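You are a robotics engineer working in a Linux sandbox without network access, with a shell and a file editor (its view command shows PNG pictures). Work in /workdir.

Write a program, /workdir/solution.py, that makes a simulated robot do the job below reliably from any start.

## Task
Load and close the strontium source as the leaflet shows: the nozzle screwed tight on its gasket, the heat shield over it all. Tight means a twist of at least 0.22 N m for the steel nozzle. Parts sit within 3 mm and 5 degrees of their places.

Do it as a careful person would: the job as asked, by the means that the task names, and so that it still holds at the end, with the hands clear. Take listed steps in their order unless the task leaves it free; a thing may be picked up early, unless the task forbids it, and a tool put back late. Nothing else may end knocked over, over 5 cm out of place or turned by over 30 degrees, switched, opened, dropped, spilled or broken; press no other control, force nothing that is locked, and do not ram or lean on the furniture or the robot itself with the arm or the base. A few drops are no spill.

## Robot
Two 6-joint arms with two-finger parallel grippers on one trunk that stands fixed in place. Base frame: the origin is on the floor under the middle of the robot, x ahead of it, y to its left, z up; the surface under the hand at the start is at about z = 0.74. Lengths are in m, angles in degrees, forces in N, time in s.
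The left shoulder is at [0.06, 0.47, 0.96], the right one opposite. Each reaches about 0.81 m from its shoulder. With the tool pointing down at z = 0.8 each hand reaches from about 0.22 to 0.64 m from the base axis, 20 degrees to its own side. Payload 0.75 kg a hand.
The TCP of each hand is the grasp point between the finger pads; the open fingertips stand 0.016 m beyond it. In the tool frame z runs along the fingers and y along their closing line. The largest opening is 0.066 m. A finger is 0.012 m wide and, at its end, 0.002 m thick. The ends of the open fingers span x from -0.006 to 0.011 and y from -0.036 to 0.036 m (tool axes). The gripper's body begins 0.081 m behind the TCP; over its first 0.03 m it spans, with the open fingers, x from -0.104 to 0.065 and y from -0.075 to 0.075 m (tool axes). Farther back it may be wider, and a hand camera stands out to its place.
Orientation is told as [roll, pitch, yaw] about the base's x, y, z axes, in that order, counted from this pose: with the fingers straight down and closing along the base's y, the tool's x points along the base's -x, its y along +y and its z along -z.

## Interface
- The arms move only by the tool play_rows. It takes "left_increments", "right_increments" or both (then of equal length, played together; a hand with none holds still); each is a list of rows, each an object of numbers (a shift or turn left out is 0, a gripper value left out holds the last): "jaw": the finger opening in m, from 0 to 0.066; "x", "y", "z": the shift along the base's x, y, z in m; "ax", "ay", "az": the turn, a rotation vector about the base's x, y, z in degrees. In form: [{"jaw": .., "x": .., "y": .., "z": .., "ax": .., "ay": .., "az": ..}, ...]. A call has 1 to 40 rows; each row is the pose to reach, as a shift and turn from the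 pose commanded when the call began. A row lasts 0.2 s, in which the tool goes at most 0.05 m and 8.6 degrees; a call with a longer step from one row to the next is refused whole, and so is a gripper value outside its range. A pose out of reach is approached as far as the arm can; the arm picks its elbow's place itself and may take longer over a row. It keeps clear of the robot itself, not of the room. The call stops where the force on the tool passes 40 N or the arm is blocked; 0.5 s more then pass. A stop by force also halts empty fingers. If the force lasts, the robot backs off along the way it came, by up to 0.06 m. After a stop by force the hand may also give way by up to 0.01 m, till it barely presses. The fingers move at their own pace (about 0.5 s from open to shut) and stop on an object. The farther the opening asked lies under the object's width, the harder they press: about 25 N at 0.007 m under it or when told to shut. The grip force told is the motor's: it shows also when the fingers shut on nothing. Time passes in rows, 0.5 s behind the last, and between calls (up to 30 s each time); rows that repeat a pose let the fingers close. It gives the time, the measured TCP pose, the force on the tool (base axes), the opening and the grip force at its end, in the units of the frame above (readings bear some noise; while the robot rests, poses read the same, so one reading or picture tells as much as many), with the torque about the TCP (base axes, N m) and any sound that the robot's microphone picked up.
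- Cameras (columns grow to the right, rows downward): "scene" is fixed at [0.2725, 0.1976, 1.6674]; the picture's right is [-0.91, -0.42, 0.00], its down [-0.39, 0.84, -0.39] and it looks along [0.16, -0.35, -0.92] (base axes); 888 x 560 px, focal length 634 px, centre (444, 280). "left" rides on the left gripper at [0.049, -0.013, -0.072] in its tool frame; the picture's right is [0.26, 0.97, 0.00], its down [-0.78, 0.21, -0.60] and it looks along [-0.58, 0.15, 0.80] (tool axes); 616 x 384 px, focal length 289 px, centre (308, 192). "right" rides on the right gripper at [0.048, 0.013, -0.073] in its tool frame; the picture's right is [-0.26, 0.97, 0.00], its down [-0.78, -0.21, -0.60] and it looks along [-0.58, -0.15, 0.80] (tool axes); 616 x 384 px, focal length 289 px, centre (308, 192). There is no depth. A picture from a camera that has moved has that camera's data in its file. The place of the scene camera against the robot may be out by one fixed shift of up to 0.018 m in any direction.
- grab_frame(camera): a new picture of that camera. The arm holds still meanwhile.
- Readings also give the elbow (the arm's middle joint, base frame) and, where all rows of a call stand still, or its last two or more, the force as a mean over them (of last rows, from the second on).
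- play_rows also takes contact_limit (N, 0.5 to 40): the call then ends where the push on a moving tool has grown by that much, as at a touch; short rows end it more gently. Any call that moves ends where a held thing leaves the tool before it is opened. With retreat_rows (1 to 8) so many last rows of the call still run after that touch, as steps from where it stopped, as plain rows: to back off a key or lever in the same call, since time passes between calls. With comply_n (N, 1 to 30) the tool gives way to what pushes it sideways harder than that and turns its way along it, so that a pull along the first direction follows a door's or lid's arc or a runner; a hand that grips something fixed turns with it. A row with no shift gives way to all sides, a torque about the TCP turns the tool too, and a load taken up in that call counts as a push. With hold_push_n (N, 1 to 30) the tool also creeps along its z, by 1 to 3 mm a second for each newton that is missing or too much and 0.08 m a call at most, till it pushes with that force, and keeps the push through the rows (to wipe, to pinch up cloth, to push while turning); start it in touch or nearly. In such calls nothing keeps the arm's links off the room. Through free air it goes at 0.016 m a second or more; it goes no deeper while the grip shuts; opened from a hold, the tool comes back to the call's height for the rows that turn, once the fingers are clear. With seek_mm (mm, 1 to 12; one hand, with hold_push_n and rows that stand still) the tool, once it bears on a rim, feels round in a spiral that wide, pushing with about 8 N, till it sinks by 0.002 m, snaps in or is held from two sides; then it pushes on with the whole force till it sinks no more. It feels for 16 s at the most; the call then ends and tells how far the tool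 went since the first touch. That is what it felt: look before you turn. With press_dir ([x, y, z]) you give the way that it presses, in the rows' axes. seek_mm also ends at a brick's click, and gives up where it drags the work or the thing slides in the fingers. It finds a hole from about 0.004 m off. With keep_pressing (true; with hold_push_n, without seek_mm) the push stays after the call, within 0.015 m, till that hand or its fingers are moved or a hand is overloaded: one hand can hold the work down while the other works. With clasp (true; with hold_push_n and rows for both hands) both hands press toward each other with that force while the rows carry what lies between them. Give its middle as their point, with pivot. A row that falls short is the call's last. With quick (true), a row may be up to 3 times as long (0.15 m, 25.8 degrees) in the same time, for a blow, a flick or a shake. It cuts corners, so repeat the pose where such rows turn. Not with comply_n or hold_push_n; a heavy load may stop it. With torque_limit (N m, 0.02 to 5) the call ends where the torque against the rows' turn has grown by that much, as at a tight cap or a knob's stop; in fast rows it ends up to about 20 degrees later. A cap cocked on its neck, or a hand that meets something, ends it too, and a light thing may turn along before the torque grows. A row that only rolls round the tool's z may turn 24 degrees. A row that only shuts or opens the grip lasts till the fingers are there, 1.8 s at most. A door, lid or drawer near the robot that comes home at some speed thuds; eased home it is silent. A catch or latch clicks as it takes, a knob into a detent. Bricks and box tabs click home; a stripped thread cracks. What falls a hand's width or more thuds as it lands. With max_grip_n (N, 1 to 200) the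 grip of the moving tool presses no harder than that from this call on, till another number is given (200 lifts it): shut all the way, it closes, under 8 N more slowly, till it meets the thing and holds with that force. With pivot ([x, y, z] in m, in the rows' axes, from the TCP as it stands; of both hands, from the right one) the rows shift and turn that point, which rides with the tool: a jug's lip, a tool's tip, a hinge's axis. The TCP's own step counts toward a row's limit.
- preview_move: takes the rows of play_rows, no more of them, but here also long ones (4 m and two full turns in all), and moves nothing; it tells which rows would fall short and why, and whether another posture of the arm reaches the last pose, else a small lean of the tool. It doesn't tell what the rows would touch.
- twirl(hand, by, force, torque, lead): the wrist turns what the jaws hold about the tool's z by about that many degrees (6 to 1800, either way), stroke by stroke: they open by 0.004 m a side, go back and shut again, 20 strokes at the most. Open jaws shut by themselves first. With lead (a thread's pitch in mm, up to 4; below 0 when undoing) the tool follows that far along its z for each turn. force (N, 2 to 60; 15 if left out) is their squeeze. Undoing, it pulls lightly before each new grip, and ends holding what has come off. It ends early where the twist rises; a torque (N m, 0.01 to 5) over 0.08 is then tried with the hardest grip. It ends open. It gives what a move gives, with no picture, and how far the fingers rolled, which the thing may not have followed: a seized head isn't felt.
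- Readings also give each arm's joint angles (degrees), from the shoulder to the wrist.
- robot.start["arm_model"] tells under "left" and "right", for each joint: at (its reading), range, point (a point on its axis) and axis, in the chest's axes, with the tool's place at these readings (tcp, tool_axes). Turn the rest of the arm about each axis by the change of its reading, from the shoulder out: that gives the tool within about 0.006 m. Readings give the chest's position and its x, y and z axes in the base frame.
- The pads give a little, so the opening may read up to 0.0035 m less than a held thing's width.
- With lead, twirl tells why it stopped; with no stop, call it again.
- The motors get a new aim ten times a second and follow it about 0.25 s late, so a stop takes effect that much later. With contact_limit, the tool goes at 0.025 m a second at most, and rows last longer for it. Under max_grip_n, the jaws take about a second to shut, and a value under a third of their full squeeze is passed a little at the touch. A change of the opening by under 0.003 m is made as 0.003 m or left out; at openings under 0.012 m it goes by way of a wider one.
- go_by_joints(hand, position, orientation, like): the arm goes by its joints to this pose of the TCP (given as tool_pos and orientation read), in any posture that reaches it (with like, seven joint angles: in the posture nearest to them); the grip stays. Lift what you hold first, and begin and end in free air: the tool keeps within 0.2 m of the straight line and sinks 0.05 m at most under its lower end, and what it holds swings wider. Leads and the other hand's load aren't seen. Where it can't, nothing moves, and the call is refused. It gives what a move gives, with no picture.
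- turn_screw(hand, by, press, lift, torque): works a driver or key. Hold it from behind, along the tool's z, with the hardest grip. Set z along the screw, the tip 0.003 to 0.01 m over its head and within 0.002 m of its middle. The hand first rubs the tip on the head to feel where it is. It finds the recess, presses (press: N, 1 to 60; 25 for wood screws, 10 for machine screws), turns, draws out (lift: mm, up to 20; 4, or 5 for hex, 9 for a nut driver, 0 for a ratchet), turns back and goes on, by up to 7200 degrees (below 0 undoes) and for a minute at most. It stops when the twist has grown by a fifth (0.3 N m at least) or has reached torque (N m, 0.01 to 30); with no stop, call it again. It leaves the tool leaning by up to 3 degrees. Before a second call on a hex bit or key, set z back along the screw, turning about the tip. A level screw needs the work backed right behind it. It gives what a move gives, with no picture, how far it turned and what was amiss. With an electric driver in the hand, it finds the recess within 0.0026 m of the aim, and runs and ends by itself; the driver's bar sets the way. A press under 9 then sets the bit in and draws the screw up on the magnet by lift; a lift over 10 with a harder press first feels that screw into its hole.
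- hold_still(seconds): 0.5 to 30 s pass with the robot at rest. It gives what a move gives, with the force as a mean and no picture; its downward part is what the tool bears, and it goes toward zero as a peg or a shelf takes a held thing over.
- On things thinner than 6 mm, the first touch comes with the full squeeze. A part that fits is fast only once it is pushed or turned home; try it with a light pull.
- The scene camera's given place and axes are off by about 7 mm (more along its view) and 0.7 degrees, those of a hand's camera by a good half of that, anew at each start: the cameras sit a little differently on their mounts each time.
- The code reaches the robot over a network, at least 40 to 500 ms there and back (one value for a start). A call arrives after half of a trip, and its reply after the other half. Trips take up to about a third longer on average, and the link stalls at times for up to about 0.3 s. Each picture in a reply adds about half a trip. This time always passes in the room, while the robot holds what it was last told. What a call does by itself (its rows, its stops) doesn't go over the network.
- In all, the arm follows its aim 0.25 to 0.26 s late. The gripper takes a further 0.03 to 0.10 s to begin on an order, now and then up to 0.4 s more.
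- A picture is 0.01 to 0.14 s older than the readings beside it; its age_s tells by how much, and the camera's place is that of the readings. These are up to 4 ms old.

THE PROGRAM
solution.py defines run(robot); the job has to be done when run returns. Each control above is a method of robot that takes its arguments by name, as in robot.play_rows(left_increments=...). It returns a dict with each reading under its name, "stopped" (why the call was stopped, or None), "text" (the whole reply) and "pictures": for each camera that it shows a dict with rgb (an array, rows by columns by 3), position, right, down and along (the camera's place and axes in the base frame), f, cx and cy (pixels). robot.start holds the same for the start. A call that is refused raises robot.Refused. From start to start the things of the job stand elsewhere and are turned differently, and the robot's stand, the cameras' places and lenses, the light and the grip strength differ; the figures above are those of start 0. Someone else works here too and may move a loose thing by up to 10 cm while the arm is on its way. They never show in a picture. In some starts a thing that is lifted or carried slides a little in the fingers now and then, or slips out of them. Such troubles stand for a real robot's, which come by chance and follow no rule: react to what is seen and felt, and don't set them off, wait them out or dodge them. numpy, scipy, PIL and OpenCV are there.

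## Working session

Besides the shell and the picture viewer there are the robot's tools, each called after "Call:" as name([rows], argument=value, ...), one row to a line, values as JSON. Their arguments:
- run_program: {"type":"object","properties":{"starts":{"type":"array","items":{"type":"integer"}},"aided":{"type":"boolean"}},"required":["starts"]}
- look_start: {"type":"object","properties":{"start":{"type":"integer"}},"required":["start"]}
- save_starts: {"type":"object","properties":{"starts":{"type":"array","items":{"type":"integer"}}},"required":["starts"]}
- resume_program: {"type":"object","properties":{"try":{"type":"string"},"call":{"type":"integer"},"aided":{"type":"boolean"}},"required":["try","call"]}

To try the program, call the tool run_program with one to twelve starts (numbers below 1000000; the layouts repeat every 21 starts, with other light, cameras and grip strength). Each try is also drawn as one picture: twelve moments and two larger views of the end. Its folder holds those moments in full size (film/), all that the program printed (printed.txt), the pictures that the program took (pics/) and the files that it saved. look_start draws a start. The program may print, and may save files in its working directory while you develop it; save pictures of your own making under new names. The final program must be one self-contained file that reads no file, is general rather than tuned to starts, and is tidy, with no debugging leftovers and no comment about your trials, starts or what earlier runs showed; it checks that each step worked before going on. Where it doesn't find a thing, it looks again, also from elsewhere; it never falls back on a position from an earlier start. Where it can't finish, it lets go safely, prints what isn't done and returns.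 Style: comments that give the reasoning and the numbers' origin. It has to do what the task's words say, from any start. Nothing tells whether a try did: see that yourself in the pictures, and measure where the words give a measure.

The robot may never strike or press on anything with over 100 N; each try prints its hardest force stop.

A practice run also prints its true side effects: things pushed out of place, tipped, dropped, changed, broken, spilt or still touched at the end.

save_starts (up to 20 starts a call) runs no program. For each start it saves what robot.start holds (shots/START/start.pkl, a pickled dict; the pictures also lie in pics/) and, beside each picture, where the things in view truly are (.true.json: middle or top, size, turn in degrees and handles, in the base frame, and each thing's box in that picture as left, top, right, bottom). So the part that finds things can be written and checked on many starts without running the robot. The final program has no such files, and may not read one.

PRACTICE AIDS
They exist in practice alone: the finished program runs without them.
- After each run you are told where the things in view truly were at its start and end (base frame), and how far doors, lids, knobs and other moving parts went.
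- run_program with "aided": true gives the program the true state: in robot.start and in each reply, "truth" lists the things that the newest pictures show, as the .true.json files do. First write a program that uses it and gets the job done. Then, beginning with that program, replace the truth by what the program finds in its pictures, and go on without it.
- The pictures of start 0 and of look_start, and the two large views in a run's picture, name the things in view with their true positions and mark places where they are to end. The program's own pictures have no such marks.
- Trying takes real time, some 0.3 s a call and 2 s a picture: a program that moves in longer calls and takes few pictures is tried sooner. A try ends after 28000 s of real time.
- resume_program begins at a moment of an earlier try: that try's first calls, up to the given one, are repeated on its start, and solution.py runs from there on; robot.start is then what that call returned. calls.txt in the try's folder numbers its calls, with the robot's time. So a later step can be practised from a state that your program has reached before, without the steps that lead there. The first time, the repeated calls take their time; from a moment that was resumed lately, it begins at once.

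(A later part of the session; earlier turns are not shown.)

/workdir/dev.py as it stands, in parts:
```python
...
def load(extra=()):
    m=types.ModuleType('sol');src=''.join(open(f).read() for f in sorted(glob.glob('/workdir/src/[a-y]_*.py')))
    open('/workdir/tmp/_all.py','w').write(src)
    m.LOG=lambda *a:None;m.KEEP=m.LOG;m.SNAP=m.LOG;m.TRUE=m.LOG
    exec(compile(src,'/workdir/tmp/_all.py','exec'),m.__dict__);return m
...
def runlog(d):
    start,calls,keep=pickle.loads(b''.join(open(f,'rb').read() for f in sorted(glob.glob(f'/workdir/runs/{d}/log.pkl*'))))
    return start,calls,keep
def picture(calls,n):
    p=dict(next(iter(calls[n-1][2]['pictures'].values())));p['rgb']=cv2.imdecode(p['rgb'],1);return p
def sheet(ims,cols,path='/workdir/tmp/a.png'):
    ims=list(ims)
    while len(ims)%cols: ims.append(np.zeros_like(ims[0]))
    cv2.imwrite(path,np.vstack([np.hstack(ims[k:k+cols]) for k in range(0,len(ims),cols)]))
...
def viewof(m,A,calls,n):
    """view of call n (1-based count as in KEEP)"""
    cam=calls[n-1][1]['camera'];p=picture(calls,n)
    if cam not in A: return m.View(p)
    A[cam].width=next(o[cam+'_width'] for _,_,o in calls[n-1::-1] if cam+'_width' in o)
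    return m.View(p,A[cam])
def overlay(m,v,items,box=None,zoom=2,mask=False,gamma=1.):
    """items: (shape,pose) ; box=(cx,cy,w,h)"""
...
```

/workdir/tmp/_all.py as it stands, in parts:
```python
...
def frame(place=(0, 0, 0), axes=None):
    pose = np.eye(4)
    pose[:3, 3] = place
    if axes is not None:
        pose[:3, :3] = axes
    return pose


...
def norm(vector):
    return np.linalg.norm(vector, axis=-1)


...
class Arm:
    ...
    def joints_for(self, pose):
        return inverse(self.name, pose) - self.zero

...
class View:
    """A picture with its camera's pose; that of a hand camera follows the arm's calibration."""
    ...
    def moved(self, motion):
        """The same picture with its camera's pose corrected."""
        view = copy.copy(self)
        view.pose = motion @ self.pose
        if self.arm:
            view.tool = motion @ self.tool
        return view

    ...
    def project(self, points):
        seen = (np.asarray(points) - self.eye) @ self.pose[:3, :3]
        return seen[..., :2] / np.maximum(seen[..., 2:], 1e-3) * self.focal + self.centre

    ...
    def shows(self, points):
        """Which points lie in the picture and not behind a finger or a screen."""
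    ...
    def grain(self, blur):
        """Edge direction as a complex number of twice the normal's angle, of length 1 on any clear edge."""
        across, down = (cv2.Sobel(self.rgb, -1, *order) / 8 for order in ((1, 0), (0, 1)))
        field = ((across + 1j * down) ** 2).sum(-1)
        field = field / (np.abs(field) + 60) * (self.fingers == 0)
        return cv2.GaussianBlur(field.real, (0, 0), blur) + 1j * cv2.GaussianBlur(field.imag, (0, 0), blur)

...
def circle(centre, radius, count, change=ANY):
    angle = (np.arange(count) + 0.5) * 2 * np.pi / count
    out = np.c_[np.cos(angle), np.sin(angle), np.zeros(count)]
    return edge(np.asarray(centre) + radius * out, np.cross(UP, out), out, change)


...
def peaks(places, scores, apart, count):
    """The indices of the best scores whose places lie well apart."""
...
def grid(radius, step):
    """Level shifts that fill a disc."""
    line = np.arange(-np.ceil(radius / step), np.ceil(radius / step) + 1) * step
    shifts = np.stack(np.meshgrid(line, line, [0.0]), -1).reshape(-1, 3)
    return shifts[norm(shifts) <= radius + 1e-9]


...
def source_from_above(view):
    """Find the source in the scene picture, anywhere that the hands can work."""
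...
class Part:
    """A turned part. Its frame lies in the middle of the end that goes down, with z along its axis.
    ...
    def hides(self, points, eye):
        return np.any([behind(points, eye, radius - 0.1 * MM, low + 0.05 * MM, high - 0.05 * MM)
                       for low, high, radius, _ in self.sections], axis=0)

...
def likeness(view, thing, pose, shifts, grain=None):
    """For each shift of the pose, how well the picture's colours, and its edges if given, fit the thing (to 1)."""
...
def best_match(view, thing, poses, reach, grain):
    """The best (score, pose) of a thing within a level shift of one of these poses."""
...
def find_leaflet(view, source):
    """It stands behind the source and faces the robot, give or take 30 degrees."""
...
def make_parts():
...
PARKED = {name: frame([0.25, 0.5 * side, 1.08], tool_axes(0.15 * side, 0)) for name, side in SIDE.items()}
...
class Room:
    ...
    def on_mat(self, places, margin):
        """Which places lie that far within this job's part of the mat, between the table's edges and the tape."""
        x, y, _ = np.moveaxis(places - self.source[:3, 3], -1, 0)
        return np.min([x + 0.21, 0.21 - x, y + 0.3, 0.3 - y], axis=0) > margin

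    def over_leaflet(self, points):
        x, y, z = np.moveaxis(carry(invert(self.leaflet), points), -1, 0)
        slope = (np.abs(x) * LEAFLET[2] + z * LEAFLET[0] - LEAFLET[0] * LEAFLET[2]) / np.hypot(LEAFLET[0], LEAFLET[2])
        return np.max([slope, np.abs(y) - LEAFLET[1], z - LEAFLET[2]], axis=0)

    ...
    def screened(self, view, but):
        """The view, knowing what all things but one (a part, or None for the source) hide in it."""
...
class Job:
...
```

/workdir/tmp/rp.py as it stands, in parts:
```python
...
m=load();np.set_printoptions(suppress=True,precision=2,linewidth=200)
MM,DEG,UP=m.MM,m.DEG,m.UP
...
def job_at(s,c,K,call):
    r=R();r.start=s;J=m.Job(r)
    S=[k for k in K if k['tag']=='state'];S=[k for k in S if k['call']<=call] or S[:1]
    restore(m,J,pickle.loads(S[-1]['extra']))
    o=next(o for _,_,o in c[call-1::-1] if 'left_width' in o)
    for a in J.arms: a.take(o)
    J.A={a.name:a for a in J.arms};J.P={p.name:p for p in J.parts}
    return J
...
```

View /workdir/tmp/a.png

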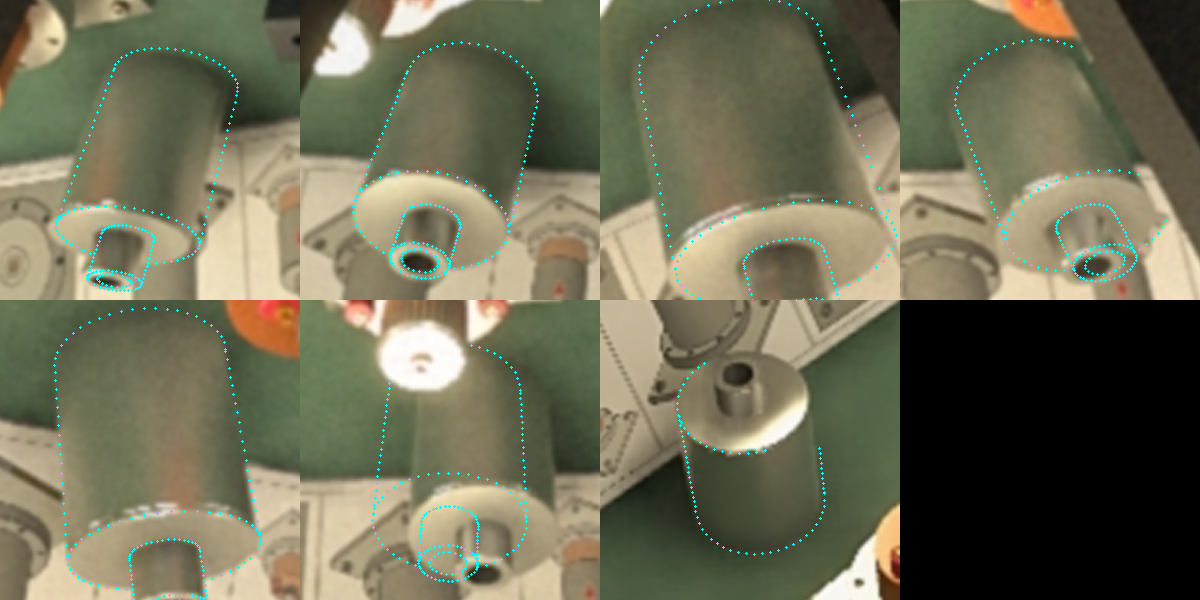

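```bash
cd /workdir/tmp; cat > mk_sh.py <<'EOF'
from rp import *
import json,cv2
O=[]
for i in range(113):
    if not os.path.exists(f'/workdir/shots/{i}/start.pkl'): continue
    s=pickle.load(open(f'/workdir/shots/{i}/start.pkl','rb'));v=m.View(s['pictures']['scene'])
    T=[t for t in json.load(open(f'/workdir/shots/{i}/pics/000_scene.true.json'))['things'] if 'centre' in t]
    S,sc=m.source_from_above(v)
    if sc<.5: continue
    O.append((i,S,m.find_leaflet(v,S)[1],T))
pickle.dump(O,open('sh.pkl','wb'));print(len(O))
EOF
sed -i 's/^import json,cv2/import json,cv2,os/' mk_sh.py; python3 mk_sh.py; cat > b_sh.py <<'EOF'
from rp import *
import types,cv2
base=m.Part.paint
def mk(wl,wb,wa,ww):
    def paint(self,eye,pixel):
        G=base(self,eye,pixel)
        lid=np.vstack([m.circle(.0925*UP,r,14)[:,:3] for r in(.022,.032)]);lid=lid[~self.hides(lid,eye)]
        bore=m.circle(.115*UP,.004,6)[:,:3]
        return [(G[0][0],'steel',ww),(lid,'steel',wl),(bore,'black',wb),(G[-1][0],'bare',-wa)]
    return paint
V=dict(old=base,a=mk(.5,.5,.5,0),b=mk(.4,.3,.7,.3),c=mk(.6,.4,1,0))
def views():
    s,c,K=runlog('018_start42');J=job_at(s,c,K,566)
    for a in J.arms: a.joints=a.joints_for(m.PARKED[a.name])
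    for n in (568,575,581,587,593):
        cam=c[n-1][1]['camera']
        v=m.View(picture(c,n)).moved(m.frame(J.scene_error)) if cam=='scene' else viewof(m,J.A,c,n)
        yield '42:%d'%n,J,v,np.array([.614,-.069])
        for a in J.arms: a.joints=a.joints_for(m.PARKED[a.name])
    for i,S,L,T in pickle.load(open('sh.pkl','rb')):
        s=pickle.load(open(f'/workdir/shots/{i}/start.pkl','rb'));v=m.View(s['pictures']['scene']);J=m.Job(types.SimpleNamespace(start=s));J.room.source,J.room.leaflet=S,L
        t=[t for t in T if t['name']=='heat shield']
        if t and J.room.screened(v,J.shield).shows(np.array(t[0]['centre'])[None]+.04*UP)[0]: yield i,J,v,np.array(t[0]['centre'][:2])
R={k:[] for k in V}
for k,(tag,J,v,xy) in enumerate(views()):
    if k%2!=int(sys.argv[1]): continue
    S=J.shield;v=J.room.screened(v,S);c0=np.r_[J.room.source[:2,3],.74];g=v.grain(np.clip(.08*S.radius/m.norm(c0-v.eye)*v.focal,1,2.5));out=[]
    sh=m.grid(.45,.005);P=c0+sh;ok=J.room.on_mat(P,-.04)&(m.norm(sh)>.08)&(J.room.over_leaflet(P)>0);sh=sh[ok]
    for name,f in V.items():
        S.paint=types.MethodType(f,S)
        sc=m.likeness(v,S,m.frame(c0),sh)
        ms=[m.best_match(v,S,[m.frame(c0+sh[j])],.012,g) for j in m.peaks(sh,sc,.04,6)]
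        tr=max([a for a,b in ms if m.norm(b[:2,3]-xy)<.035],default=0);fa=max([a for a,b in ms if m.norm(b[:2,3]-xy)>.045],default=0)
        R[name].append((tr,fa));out.append('%s %.2f/%.2f'%(name,tr,fa))
    if isinstance(tag,str) or min(r[-1][0]-r[-1][1] for r in R.values())<.12: print(tag,*out,flush=True)
for k,r in R.items(): r=np.array(r);print(k,len(r),'true',np.percentile(r[:,0],[0,10,50]),'false',np.percentile(r[:,1],[50,90,100]),'margin',np.percentile(r[:,0]-r[:,1],[0,10,50]))
EOF
(python3 b_sh.py 0 > o0.txt 2>&1 & python3 b_sh.py 1 > o1.txt 2>&1; wait); cat o0.txt o1.txt
```

```text
96
42:568 old 0.11/0.12 a 0.52/0.31 b 0.41/0.12 c 0.41/0.26
42:581 old 0.00/0.24 a 0.52/0.36 b 0.40/0.26 c 0.36/0.22
42:593 old 0.00/0.17 a 0.49/0.34 b 0.38/0.23 c 0.32/0.24
21 old 0.32/0.22 a 0.00/0.39 b 0.00/0.29 c 0.00/0.30
23 old 0.52/0.51 a 0.66/0.40 b 0.62/0.28 c 0.63/0.28
25 old 0.00/0.22 a 0.47/0.32 b 0.00/0.24 c 0.00/0.23
30 old 0.00/0.20 a 0.46/0.41 b 0.37/0.30 c 0.40/0.29
58 old 0.37/0.40 a 0.56/0.37 b 0.49/0.39 c 0.50/0.33
67 old 0.00/0.31 a 0.41/0.29 b 0.00/0.21 c 0.00/0.19
73 old 0.00/0.24 a 0.45/0.33 b 0.37/0.25 c 0.00/0.28
86 old 0.35/0.33 a 0.57/0.32 b 0.50/0.32 c 0.49/0.24
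90 old 0.35/0.38 a 0.57/0.30 b 0.50/0.24 c 0.50/0.22
99 old 0.00/0.38 a 0.63/0.31 b 0.58/0.24 c 0.55/0.26
old 41 true [0.   0.   0.54] false [0.31 0.43 0.51] margin [-0.38 -0.22  0.22]
a 41 true [0.   0.47 0.64] false [0.34 0.4  0.45] margin [-0.39  0.14  0.31]
b 41 true [0.   0.37 0.6 ] false [0.26 0.35 0.42] margin [-0.29  0.1   0.34]
c 41 true [0.   0.32 0.63] false [0.26 0.31 0.42] margin [-0.3   0.08  0.36]
42:575 old 0.00/0.21 a 0.00/0.37 b 0.00/0.25 c 0.00/0.24
42:587 old 0.10/0.21 a 0.51/0.33 b 0.41/0.25 c 0.38/0.27
0 old 0.24/0.25 a 0.00/0.31 b 0.00/0.27 c 0.00/0.23
12 old 0.00/0.26 a 0.39/0.32 b 0.00/0.23 c 0.00/0.25
20 old 0.46/0.26 a 0.00/0.31 b 0.38/0.23 c 0.38/0.23
31 old 0.32/0.24 a 0.49/0.30 b 0.44/0.25 c 0.40/0.24
59 old 0.42/0.22 a 0.00/0.34 b 0.40/0.24 c 0.42/0.28
63 old 0.31/0.24 a 0.00/0.31 b 0.00/0.21 c 0.00/0.23
94 old 0.28/0.16 a 0.55/0.29 b 0.47/0.23 c 0.44/0.25
100 old 0.27/0.21 a 0.00/0.31 b 0.00/0.25 c 0.00/0.23
105 old 0.43/0.25 a 0.00/0.30 b 0.44/0.24 c 0.43/0.24
107 old 0.61/0.62 a 0.69/0.55 b 0.66/0.39 c 0.67/0.28
109 old 0.32/0.27 a 0.00/0.29 b 0.36/0.20 c 0.00/0.25
old 41 true [0.   0.27 0.55] false [0.28 0.36 0.62] margin [-0.26 -0.01  0.2 ]
a 41 true [0.   0.   0.65] false [0.33 0.4  0.55] margin [-0.37 -0.31  0.28]
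b 41 true [0.   0.   0.62] false [0.26 0.39 0.46] margin [-0.27 -0.21  0.32]
c 41 true [0.   0.   0.65] false [0.25 0.3  0.36] margin [-0.25 -0.23  0.36]
```

```bash
cd /workdir/tmp; cat > t11.py <<'EOF'
from rp import *
import cv2
S=m.make_parts()[-1];ims=[]
for i,So,L,T in pickle.load(open('sh.pkl','rb')):
    if i in map(int,sys.argv[1:]):
        v=m.View(pickle.load(open(f'/workdir/shots/{i}/start.pkl','rb'))['pictures']['scene']);C=np.array([t for t in T if t['name']=='heat shield'][0]['centre']);q=v.project(C)
        z=overlay(m,v,[],(q[0],q[1],50,50),4)[:200,:200].copy();cv2.putText(z,str(i),(3,14),0,.5,(0,0,255));ims.append(z)
sheet(ims,6)
EOF
python3 t11.py 0 20 21 59 63 100 105 109 25 67 12 73 30 107 23 58 86 99
```

```text
(no output)
```

View /workdir/tmp/a.png

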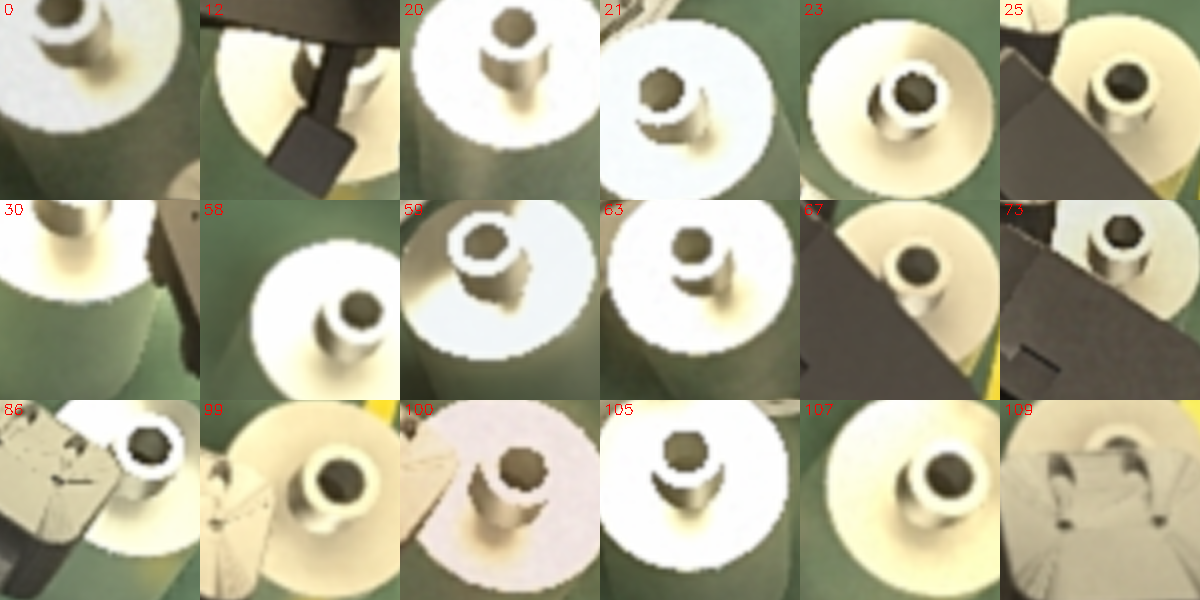

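```bash
cd /workdir; wc -l src/*.py; cat build.sh; cat src/a_geom.py src/b_arm.py
```

```text
   171 src/a_geom.py
   217 src/b_arm.py
   373 src/c_vision.py
    52 src/d_calib.py
   355 src/e_parts.py
   230 src/f_room.py
   177 src/g_plan.py
   529 src/h_job.py
    32 src/hook.py
    54 src/z_exp1.py
    35 src/z_exp2.py
    34 src/z_exp3.py
    32 src/z_exp4.py
    26 src/z_exp5.py
    26 src/z_exp6.py
    31 src/z_exp7.py
    13 src/z_main.py
    44 src/z_res.py
  2431 total
#!/bin/sh
cd /workdir; cat src/[a-y]_*.py src/$1.py src/hook.py > solution.py; python3 -c "import ast;ast.parse(open('solution.py').read())"
import copy
import itertools
from contextlib import suppress
from functools import partial

import cv2
import numpy as np
from scipy.ndimage import map_coordinates
from scipy.sparse.csgraph import dijkstra
from scipy.spatial import ConvexHull
from scipy.spatial.transform import Rotation

MM = 0.001
DEG = np.pi / 180
UP = np.array([0.0, 0.0, 1.0])
TABLE = 0.74


class Trouble(Exception):
    """A step has gone wrong; the text says how."""


# ---------------------------------------------------------------- geometry
# Poses are 4 x 4 matrices, lengths are in m and angles in radians.

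def frame(place=(0, 0, 0), axes=None):
    pose = np.eye(4)
    pose[:3, 3] = place
    if axes is not None:
        pose[:3, :3] = axes
    return pose


def turn(vector):
    return cv2.Rodrigues(np.asarray(vector, float))[0]


def turn_of(axes):
    return Rotation.from_matrix(axes).as_rotvec()


def about_x(angle):
    c, s = np.cos(angle), np.sin(angle)
    return np.array([[1, 0, 0], [0, c, -s], [0, s, c]])


def about_y(angle):
    c, s = np.cos(angle), np.sin(angle)
    return np.array([[c, 0, s], [0, 1, 0], [-s, 0, c]])


def about_z(angle):
    c, s = np.cos(angle), np.sin(angle)
    return np.array([[c, -s, 0], [s, c, 0], [0, 0, 1]])


def invert(pose):
    return frame(-pose[:3, :3].T @ pose[:3, 3], pose[:3, :3].T)


def carry(pose, points):
    return np.asarray(points) @ pose[:3, :3].T + pose[:3, 3]


def shifted(pose, by):
    return frame(pose[:3, 3] + by, pose[:3, :3])


def nudged(pose, step):
    """The pose shifted by step[:3] and turned about its own origin by step[3:], in base axes."""
    return frame(pose[:3, 3] + step[:3], turn(step[3:6]) @ pose[:3, :3])


def gap(start, end):
    """The step that nudges start into end."""
    return np.r_[end[:3, 3] - start[:3, 3], turn_of(end[:3, :3] @ start[:3, :3].T)]


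def near(pose, other, distance, angle):
    step = gap(pose, other)
    return norm(step[:3]) < distance and norm(step[3:]) < angle


def norm(vector):
    return np.linalg.norm(vector, axis=-1)


def unit(vector):
    return vector / np.maximum(norm(vector), 1e-12)[..., None]


def wrap(angle):
    return (angle + np.pi) % (2 * np.pi) - np.pi


def level(azimuth):
    return np.array([np.cos(azimuth), np.sin(azimuth), 0.0])


def bearing(vector):
    return np.arctan2(vector[1], vector[0])


def tilt_of(pose):
    return np.arccos(np.clip(pose[2, 2], -1, 1))


def righted(pose):
    """The pose turned upright by the shortest way."""
    return nudged(pose, np.r_[0, 0, 0, unit(np.cross(pose[:3, 2], UP)) * tilt_of(pose)])


def spread_about(pose, pivot, sigmas):
    """The covariance of a nudge of the pose, from sigmas of shifts along and turns about a pivot frame's axes."""
    axes = pivot[:3, :3]
    effect = np.block([[axes, np.cross(axes.T, pose[:3, 3] - pivot[:3, 3]).T], [np.zeros((3, 3)), axes]]) * sigmas
    return effect @ effect.T


# -------------------------------------------------------------- kinematics
# Link lengths, shoulder places and ranges are those of robot.start["arm_model"]. Six joints move:
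# waist, shoulder, elbow, forearm roll, wrist pitch, wrist roll. The left arm reads its waist and its
# rolls with the opposite sign; here both arms count them alike.

SIDE = {"left": 1, "right": -1}
SHOULDER = {name: np.array([0.06, 0.47 * side, 0.96]) for name, side in SIDE.items()}
UPPER_ARM, CRANK = np.hypot(0.06, 0.3), np.arctan2(0.06, 0.3)
FOREARM, HAND = 0.3, 0.1997
DOWN = np.diag([-1.0, 1.0, -1.0])
FLANGE = np.array([[0.0, 0, 1], [0, 1, 0], [-1, 0, 0]])


def tool_axes(azimuth, lean):
    """Fingers closing level, tips leaning from straight down toward the azimuth."""
    return about_z(azimuth) @ about_y(-lean) @ DOWN


def elbow_of(name, joints):
    return SHOULDER[name] + about_z(joints[0]) @ about_y(joints[1] + CRANK)[:, 2] * UPPER_ARM


def forward(name, joints):
    forearm = about_z(joints[0]) @ about_y(joints[1] + joints[2] - np.pi / 2)
    axes = forearm @ about_x(joints[3]) @ about_y(joints[4]) @ about_x(joints[5]) @ FLANGE
    return frame(elbow_of(name, joints) + forearm[:, 0] * FOREARM + axes[:, 2] * HAND, axes)


def inverse(name, pose):
    """Joints for a tool pose (elbow up, wrist bent down); out of reach, those of the stretched arm."""
    wrist = pose[:3, 3] - pose[:3, 2] * HAND - SHOULDER[name]
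    span = min(norm(wrist), UPPER_ARM + FOREARM - 1e-6)
    rise = np.arccos((UPPER_ARM ** 2 + span ** 2 - FOREARM ** 2) / (2 * UPPER_ARM * span))
    bend = np.arccos((UPPER_ARM ** 2 + FOREARM ** 2 - span ** 2) / (2 * UPPER_ARM * FOREARM))
    waist = bearing(wrist)
    shoulder = np.arctan2(norm(wrist[:2]), wrist[2]) - rise - CRANK
    elbow = np.pi - bend + CRANK
    rest = (about_z(waist) @ about_y(shoulder + elbow - np.pi / 2)).T @ pose[:3, :3] @ FLANGE.T
    return np.array([waist, shoulder, elbow, np.arctan2(rest[1, 0], -rest[2, 0]),
                     np.arccos(np.clip(rest[0, 0], -1, 1)), np.arctan2(rest[0, 1], rest[0, 2])])


def jacobian(name, joints):
    here = forward(name, joints)
    return np.array([gap(here, forward(name, joints + step)) for step in np.eye(6) * 1e-5]).T / 1e-5


def ease(joints):
    """How far (radians) a posture is from the ends of the ranges, a straight elbow and a straight wrist."""
    low = np.array([-120, -60, 27, -150, 14, -168]) * DEG
    high = np.array([120, 67, 160, 150, 120, 168]) * DEG
    return min((joints - low).min(), (high - joints).min())


# ------------------------------------------------------------------ motion

OPEN = 0.066
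# How much each joint is used to aim a part sideways, and a safe share of its dead band to skip when it
# turns round. Forearm roll and wrist pitch have the least friction for their lever.
AIMING = np.array([0.1, 0, 0.1, 1, 1, 0]) ** 2
SLACK = np.array([0, 0, 0, 0.08, 0.15, 0]) * DEG


class Friction:
    """A Kalman filter for how far each joint's aim must lead the joint to move it.

    Friction holds a joint until its aim leaves a dead band, and the arm's weight shifts that band. The state
    is the shift for each metre of lever (6), the bands' middles without it (6) and their half widths (6).
    The starting values are typical ones from stepping the joints to and fro; every move refines them.
    """

    def __init__(self, name):
        self.name = name
        self.state = np.array([0, 4.2, 0.8, 2.5, 1.5, 0, 0, 0.85, 0, 0, 0, 0, 0.15, 1.2, 0.4, 0.12, 0.15, 0.15]) * DEG
        self.doubt = np.diag((np.r_[0, 1.5, 1.5, 2, 2, 0, 0.1, 0.5, 0.4, 0.2, 0.2, 0.1, 0.1, 0.4, 0.2, 0.15, 0.15, 0.15] * DEG) ** 2)

    def slope(self, joints, way):
        return np.hstack([np.diag(jacobian(self.name, joints)[2]), np.eye(6), np.diag(way)])

    def lead(self, joints, way):
        """The lead at which the joints go this way (+1 or -1 each), or with 0 the middle of the band."""
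        return self.slope(joints, way) @ self.state

    def unsettle(self, amount):
        """Sag and friction change with posture and load; amount 1 stands for a wholly new posture."""
        drift = np.r_[np.zeros(6), 0.1, 0.4, 0.3, 0.1, 0.15, 0.1, 0.04, 0.2, 0.12, 0.05, 0.06, 0.04] * DEG
        self.doubt += np.diag(drift ** 2) * min(amount, 1)

    def learn(self, joints, way, lead, noise):
        """Joints that have just moved freely rest at the edge of their bands."""
        moved = way != 0
        slope = self.slope(joints, way)[moved]
        gain = self.doubt @ slope.T @ np.linalg.inv(slope @ self.doubt @ slope.T + np.diag(noise[moved] ** 2))
        self.state += gain @ (lead[moved] - slope @ self.state)
        self.doubt -= gain @ slope @ self.doubt


class Arm:
    """One arm: its readings, its calibration and moves that allow for the joints' friction."""

    def __init__(self, robot, name):
        self.robot, self.name = robot, name
        self.zero = np.zeros(6)                  # true joint angle minus its reading
        self.friction = Friction(name)
        self.take(robot.start)
        self.aim = forward(name, self.at_ease)   # the pose last commanded, which rows count from
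        self.adrift = True                       # whether that pose is only a guess, as at the start and after a stop
        self.jaw = self.width
        self.given_mount = invert(self.pose) @ View(robot.start["pictures"][name]).pose
        self.mount = self.given_mount            # the camera in the tool frame
        self.part = self.hold = None             # the part in the fingers, and its pose in the tool frame

    def take(self, reply):
        """Keep this arm's readings. The joints are worked out from the tool's pose, which has more digits."""
        name = self.name
        axes = Rotation.from_euler("xyz", reply[name + "_orientation"], degrees=True).as_matrix() @ DOWN
        self.joints = inverse(name, frame(reply[name + "_tool_pos"], axes))
        self.force = np.array(reply[name + "_wrist_force"])
        self.torque = np.array(reply[name + "_wrist_torque"])
        self.width = reply[name + "_width"]
        self.squeeze = reply[name + "_finger_force"]
        self.reply = reply

    @property
    def pose(self):
        """Where the tool truly is."""
        return self.pose_at(self.joints)

    @property
    def lead(self):
        """How far each joint's aim is ahead of its reading."""
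        return wrap(inverse(self.name, self.aim) - self.joints)

    @property
    def at_ease(self):
        """The joints' aims at which the arm stays where it is and pushes on nothing."""
        return self.joints + self.friction.lead(self.joints, np.zeros(6))

    def pose_at(self, joints):
        return forward(self.name, joints + self.zero)

    def joints_for(self, pose):
        return inverse(self.name, pose) - self.zero

    def play(self, aims, jaw=None, **options):
        """Command these joint aims, a row each; steps too long for a row are cut up."""
        poses, last = [], inverse(self.name, self.aim)
        for aim in aims:
            count = 1
            while True:
                part = [forward(self.name, last + (aim - last) * (k + 1) / count) for k in range(count)]
                steps = np.array([gap(a, b) for a, b in zip([poses[-1] if poses else self.aim] + part, part)])
                if norm(steps[:, :3]).max() < 0.048 and norm(steps[:, 3:]).max() < 8.3 * DEG:
                    break
                count += 1
            poses += part
            last = aim
        if jaw is not None:
            self.jaw = float(np.clip(jaw, 0, OPEN))
        while poses:
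            # A call takes 40 rows, and its rotation vectors must stay well under half a turn.
            steps = [gap(self.aim, pose) for pose in poses[:40]]
            count = next((k for k, step in enumerate(steps) if norm(step[3:]) > 150 * DEG), len(steps))
            rows = [dict(zip(("x", "y", "z", "ax", "ay", "az"), np.r_[step[:3], step[3:] / DEG].tolist()))
                    for step in steps[:count]]
            if jaw is not None:
                rows[0]["jaw"] = self.jaw
            try:
                self.take(self.robot.play_rows(**{self.name + "_increments": rows}, **options))
            except self.robot.Refused as refusal:
                raise Trouble("a move of the %s arm was refused: %s" % (self.name, refusal))
            # After a stop, or a row that fell short, the robot's commanded pose is wherever the arm got to.
            fault = self.reply["stopped"] or ("out of reach" in self.reply["text"] and "a pose was out of reach")
            if fault:
                self.aim, self.adrift = forward(self.name, self.at_ease), True
                LOG('STOP', [line for line in self.reply["text"].split('\n') if 'reach' in line or 'stopped' in line])
                raise Trouble("the %s arm did not finish a move: %s" % (self.name, fault))
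            self.aim, poses = poses[count - 1], poses[count:]

    def pin_aim(self):
        """In free air, command the guessed pose outright. A degree's error in it would upset a stretched elbow."""
        orientation = Rotation.from_matrix(self.aim[:3, :3] @ DOWN).as_euler("xyz", degrees=True)
        with suppress(self.robot.Refused):
            self.take(self.robot.go_by_joints(hand=self.name, position=self.aim[:3, 3].tolist(), orientation=orientation.tolist(),
                                              like=list(self.reply[self.name + "_joint angles"])))
            self.adrift = bool(self.reply["stopped"])

    def follow(self, path, jaw=None, free=True, rest=1, **options):
        """Move through these joint readings. Each joint's aim leads it by its dead band, in the way it goes."""
        start, lead = self.joints, self.lead
        aims, anchor, way, run = [], start.copy(), np.zeros(6), np.zeros(6)
        for joints in path:
            step = np.where(np.abs(joints - anchor) > 0.02 * DEG, joints - anchor, 0)
            run = np.where(step * way < 0, 0, run) + np.abs(step)
            way, anchor = np.where(step != 0, np.sign(step), way), anchor + step
            before, lead = lead, np.where(way != 0, self.friction.lead(joints, way), lead)
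            if not aims and len(path) > 1 and np.abs(lead - before).max() > 0.5 * DEG:
                aims.append(start + lead)        # cross the bands first, so that all joints set off together
            aims.append(joints + lead)
        self.play(aims + aims[-1:] * rest, jaw, **options)
        self.friction.unsettle(np.abs(self.joints - start).max() / (40 * DEG))
        if free and not self.adrift:
            went = ((self.joints - start) * way > 0.1 * DEG) | (run > 1.5 * DEG)
            speed = np.abs(path[-1] - (path[-2] if len(path) > 1 else start))
            self.friction.learn(self.joints, way * went, self.lead, 0.04 * DEG + 0.03 * speed)

    def glide(self, pose):
        """Go to a pose by the joints' shortest way, which must be known to be free."""
        goal = self.joints_for(pose)
        self.follow(list(np.linspace(self.joints, goal, int(np.abs(goal - self.joints).max() / (6 * DEG)) + 2)[1:]), rest=2)

    def move(self, poses, step, **options):
        """Go through these tool poses in straight lines, by about one step a row."""
        path = []
        for start, end in zip([self.pose] + poses, poses):
            way = gap(start, end)
            count = int(max(1, np.ceil(norm(way[:3]) / step), np.ceil(norm(way[3:]) / (6 * DEG))))
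            path += [self.joints_for(nudged(start, way * (k + 1) / count)) for k in range(count)]
        self.follow(path, **options)

    def thread(self, point, mouth, depth):
        """Lower a point of the tool through a mouth just below it, until it is that deep or meets something.

        From rest the joints stick and then jump, the heavy ones by a millimetre or more. So the light wrist
        joints do the aiming, and the shoulder alone, whose arc is nearly upright here, does the lowering.
        """
        way, stalled = np.zeros(6), 0
        falling = self.friction.lead(self.joints, np.ones(6))[1]     # the lead at which the shoulder goes down
        step = np.eye(6)[1] * max(falling - 0.5 * DEG - self.lead[1], 0)
        for _ in range(60):
            tip, slope = carry(self.pose, point), jacobian(self.name, self.joints + self.zero)
            lever = slope[:3] + np.cross(slope[3:].T, tip - self.pose[:3, 3]).T
            over = tip[2] - mouth[2]
            off = (mouth + lever[:, 1] / lever[2, 1] * max(over, 0) - tip)[:2]
            if over > 1 * MM:
                falling = max(falling, self.lead[1])
            # Leading by 0.8 degrees more than in free air, the shoulder presses with about 3 N.
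            pressing = self.lead[1] > falling + 0.8 * DEG
            stalled += pressing
            LOG('        over %.1f off' % (over / MM), (off / MM).round(2), 'lead %.2f' % ((self.lead[1] - falling) / DEG), self.force)
            if over < -depth or stalled > 4:
                return
            if norm(off) > 0.15 * MM:
                shift = unit(off) * np.clip(norm(off), 0.3 * MM, 0.8 * MM)
                aiming = AIMING * (np.linalg.solve(lever[:2] * AIMING @ lever[:2].T, shift) @ lever[:2])
                before, way = way, np.where(np.abs(aiming) * norm(lever.T) > 0.12 * MM, np.sign(aiming), way)
                step += aiming + SLACK * (way - before)
            if not pressing and (norm(off) < 0.35 * MM or not 0 < over < 4.5 * MM):
                step[1] += 0.13 * DEG
            self.play([inverse(self.name, self.aim) + step])
            step = np.zeros(6)

    def relax(self):
        self.play([self.at_ease])

    def grip(self, force):
        self.set_jaw(0, max_grip_n=force)

    def set_jaw(self, jaw, **options):
        self.play([inverse(self.name, self.aim)] * 2, jaw, **options)

    def grips(self, width):
        """The pads give, so the opening reads up to 3.5 mm less than a held part's width."""
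        return -5 * MM < self.width - width < 2.5 * MM

    def look(self):
        view = View(self.robot.grab_frame(camera=self.name)["pictures"][self.name], self)
        self.joints = view.joints.copy()         # the picture's readings are the newest
        return view
```

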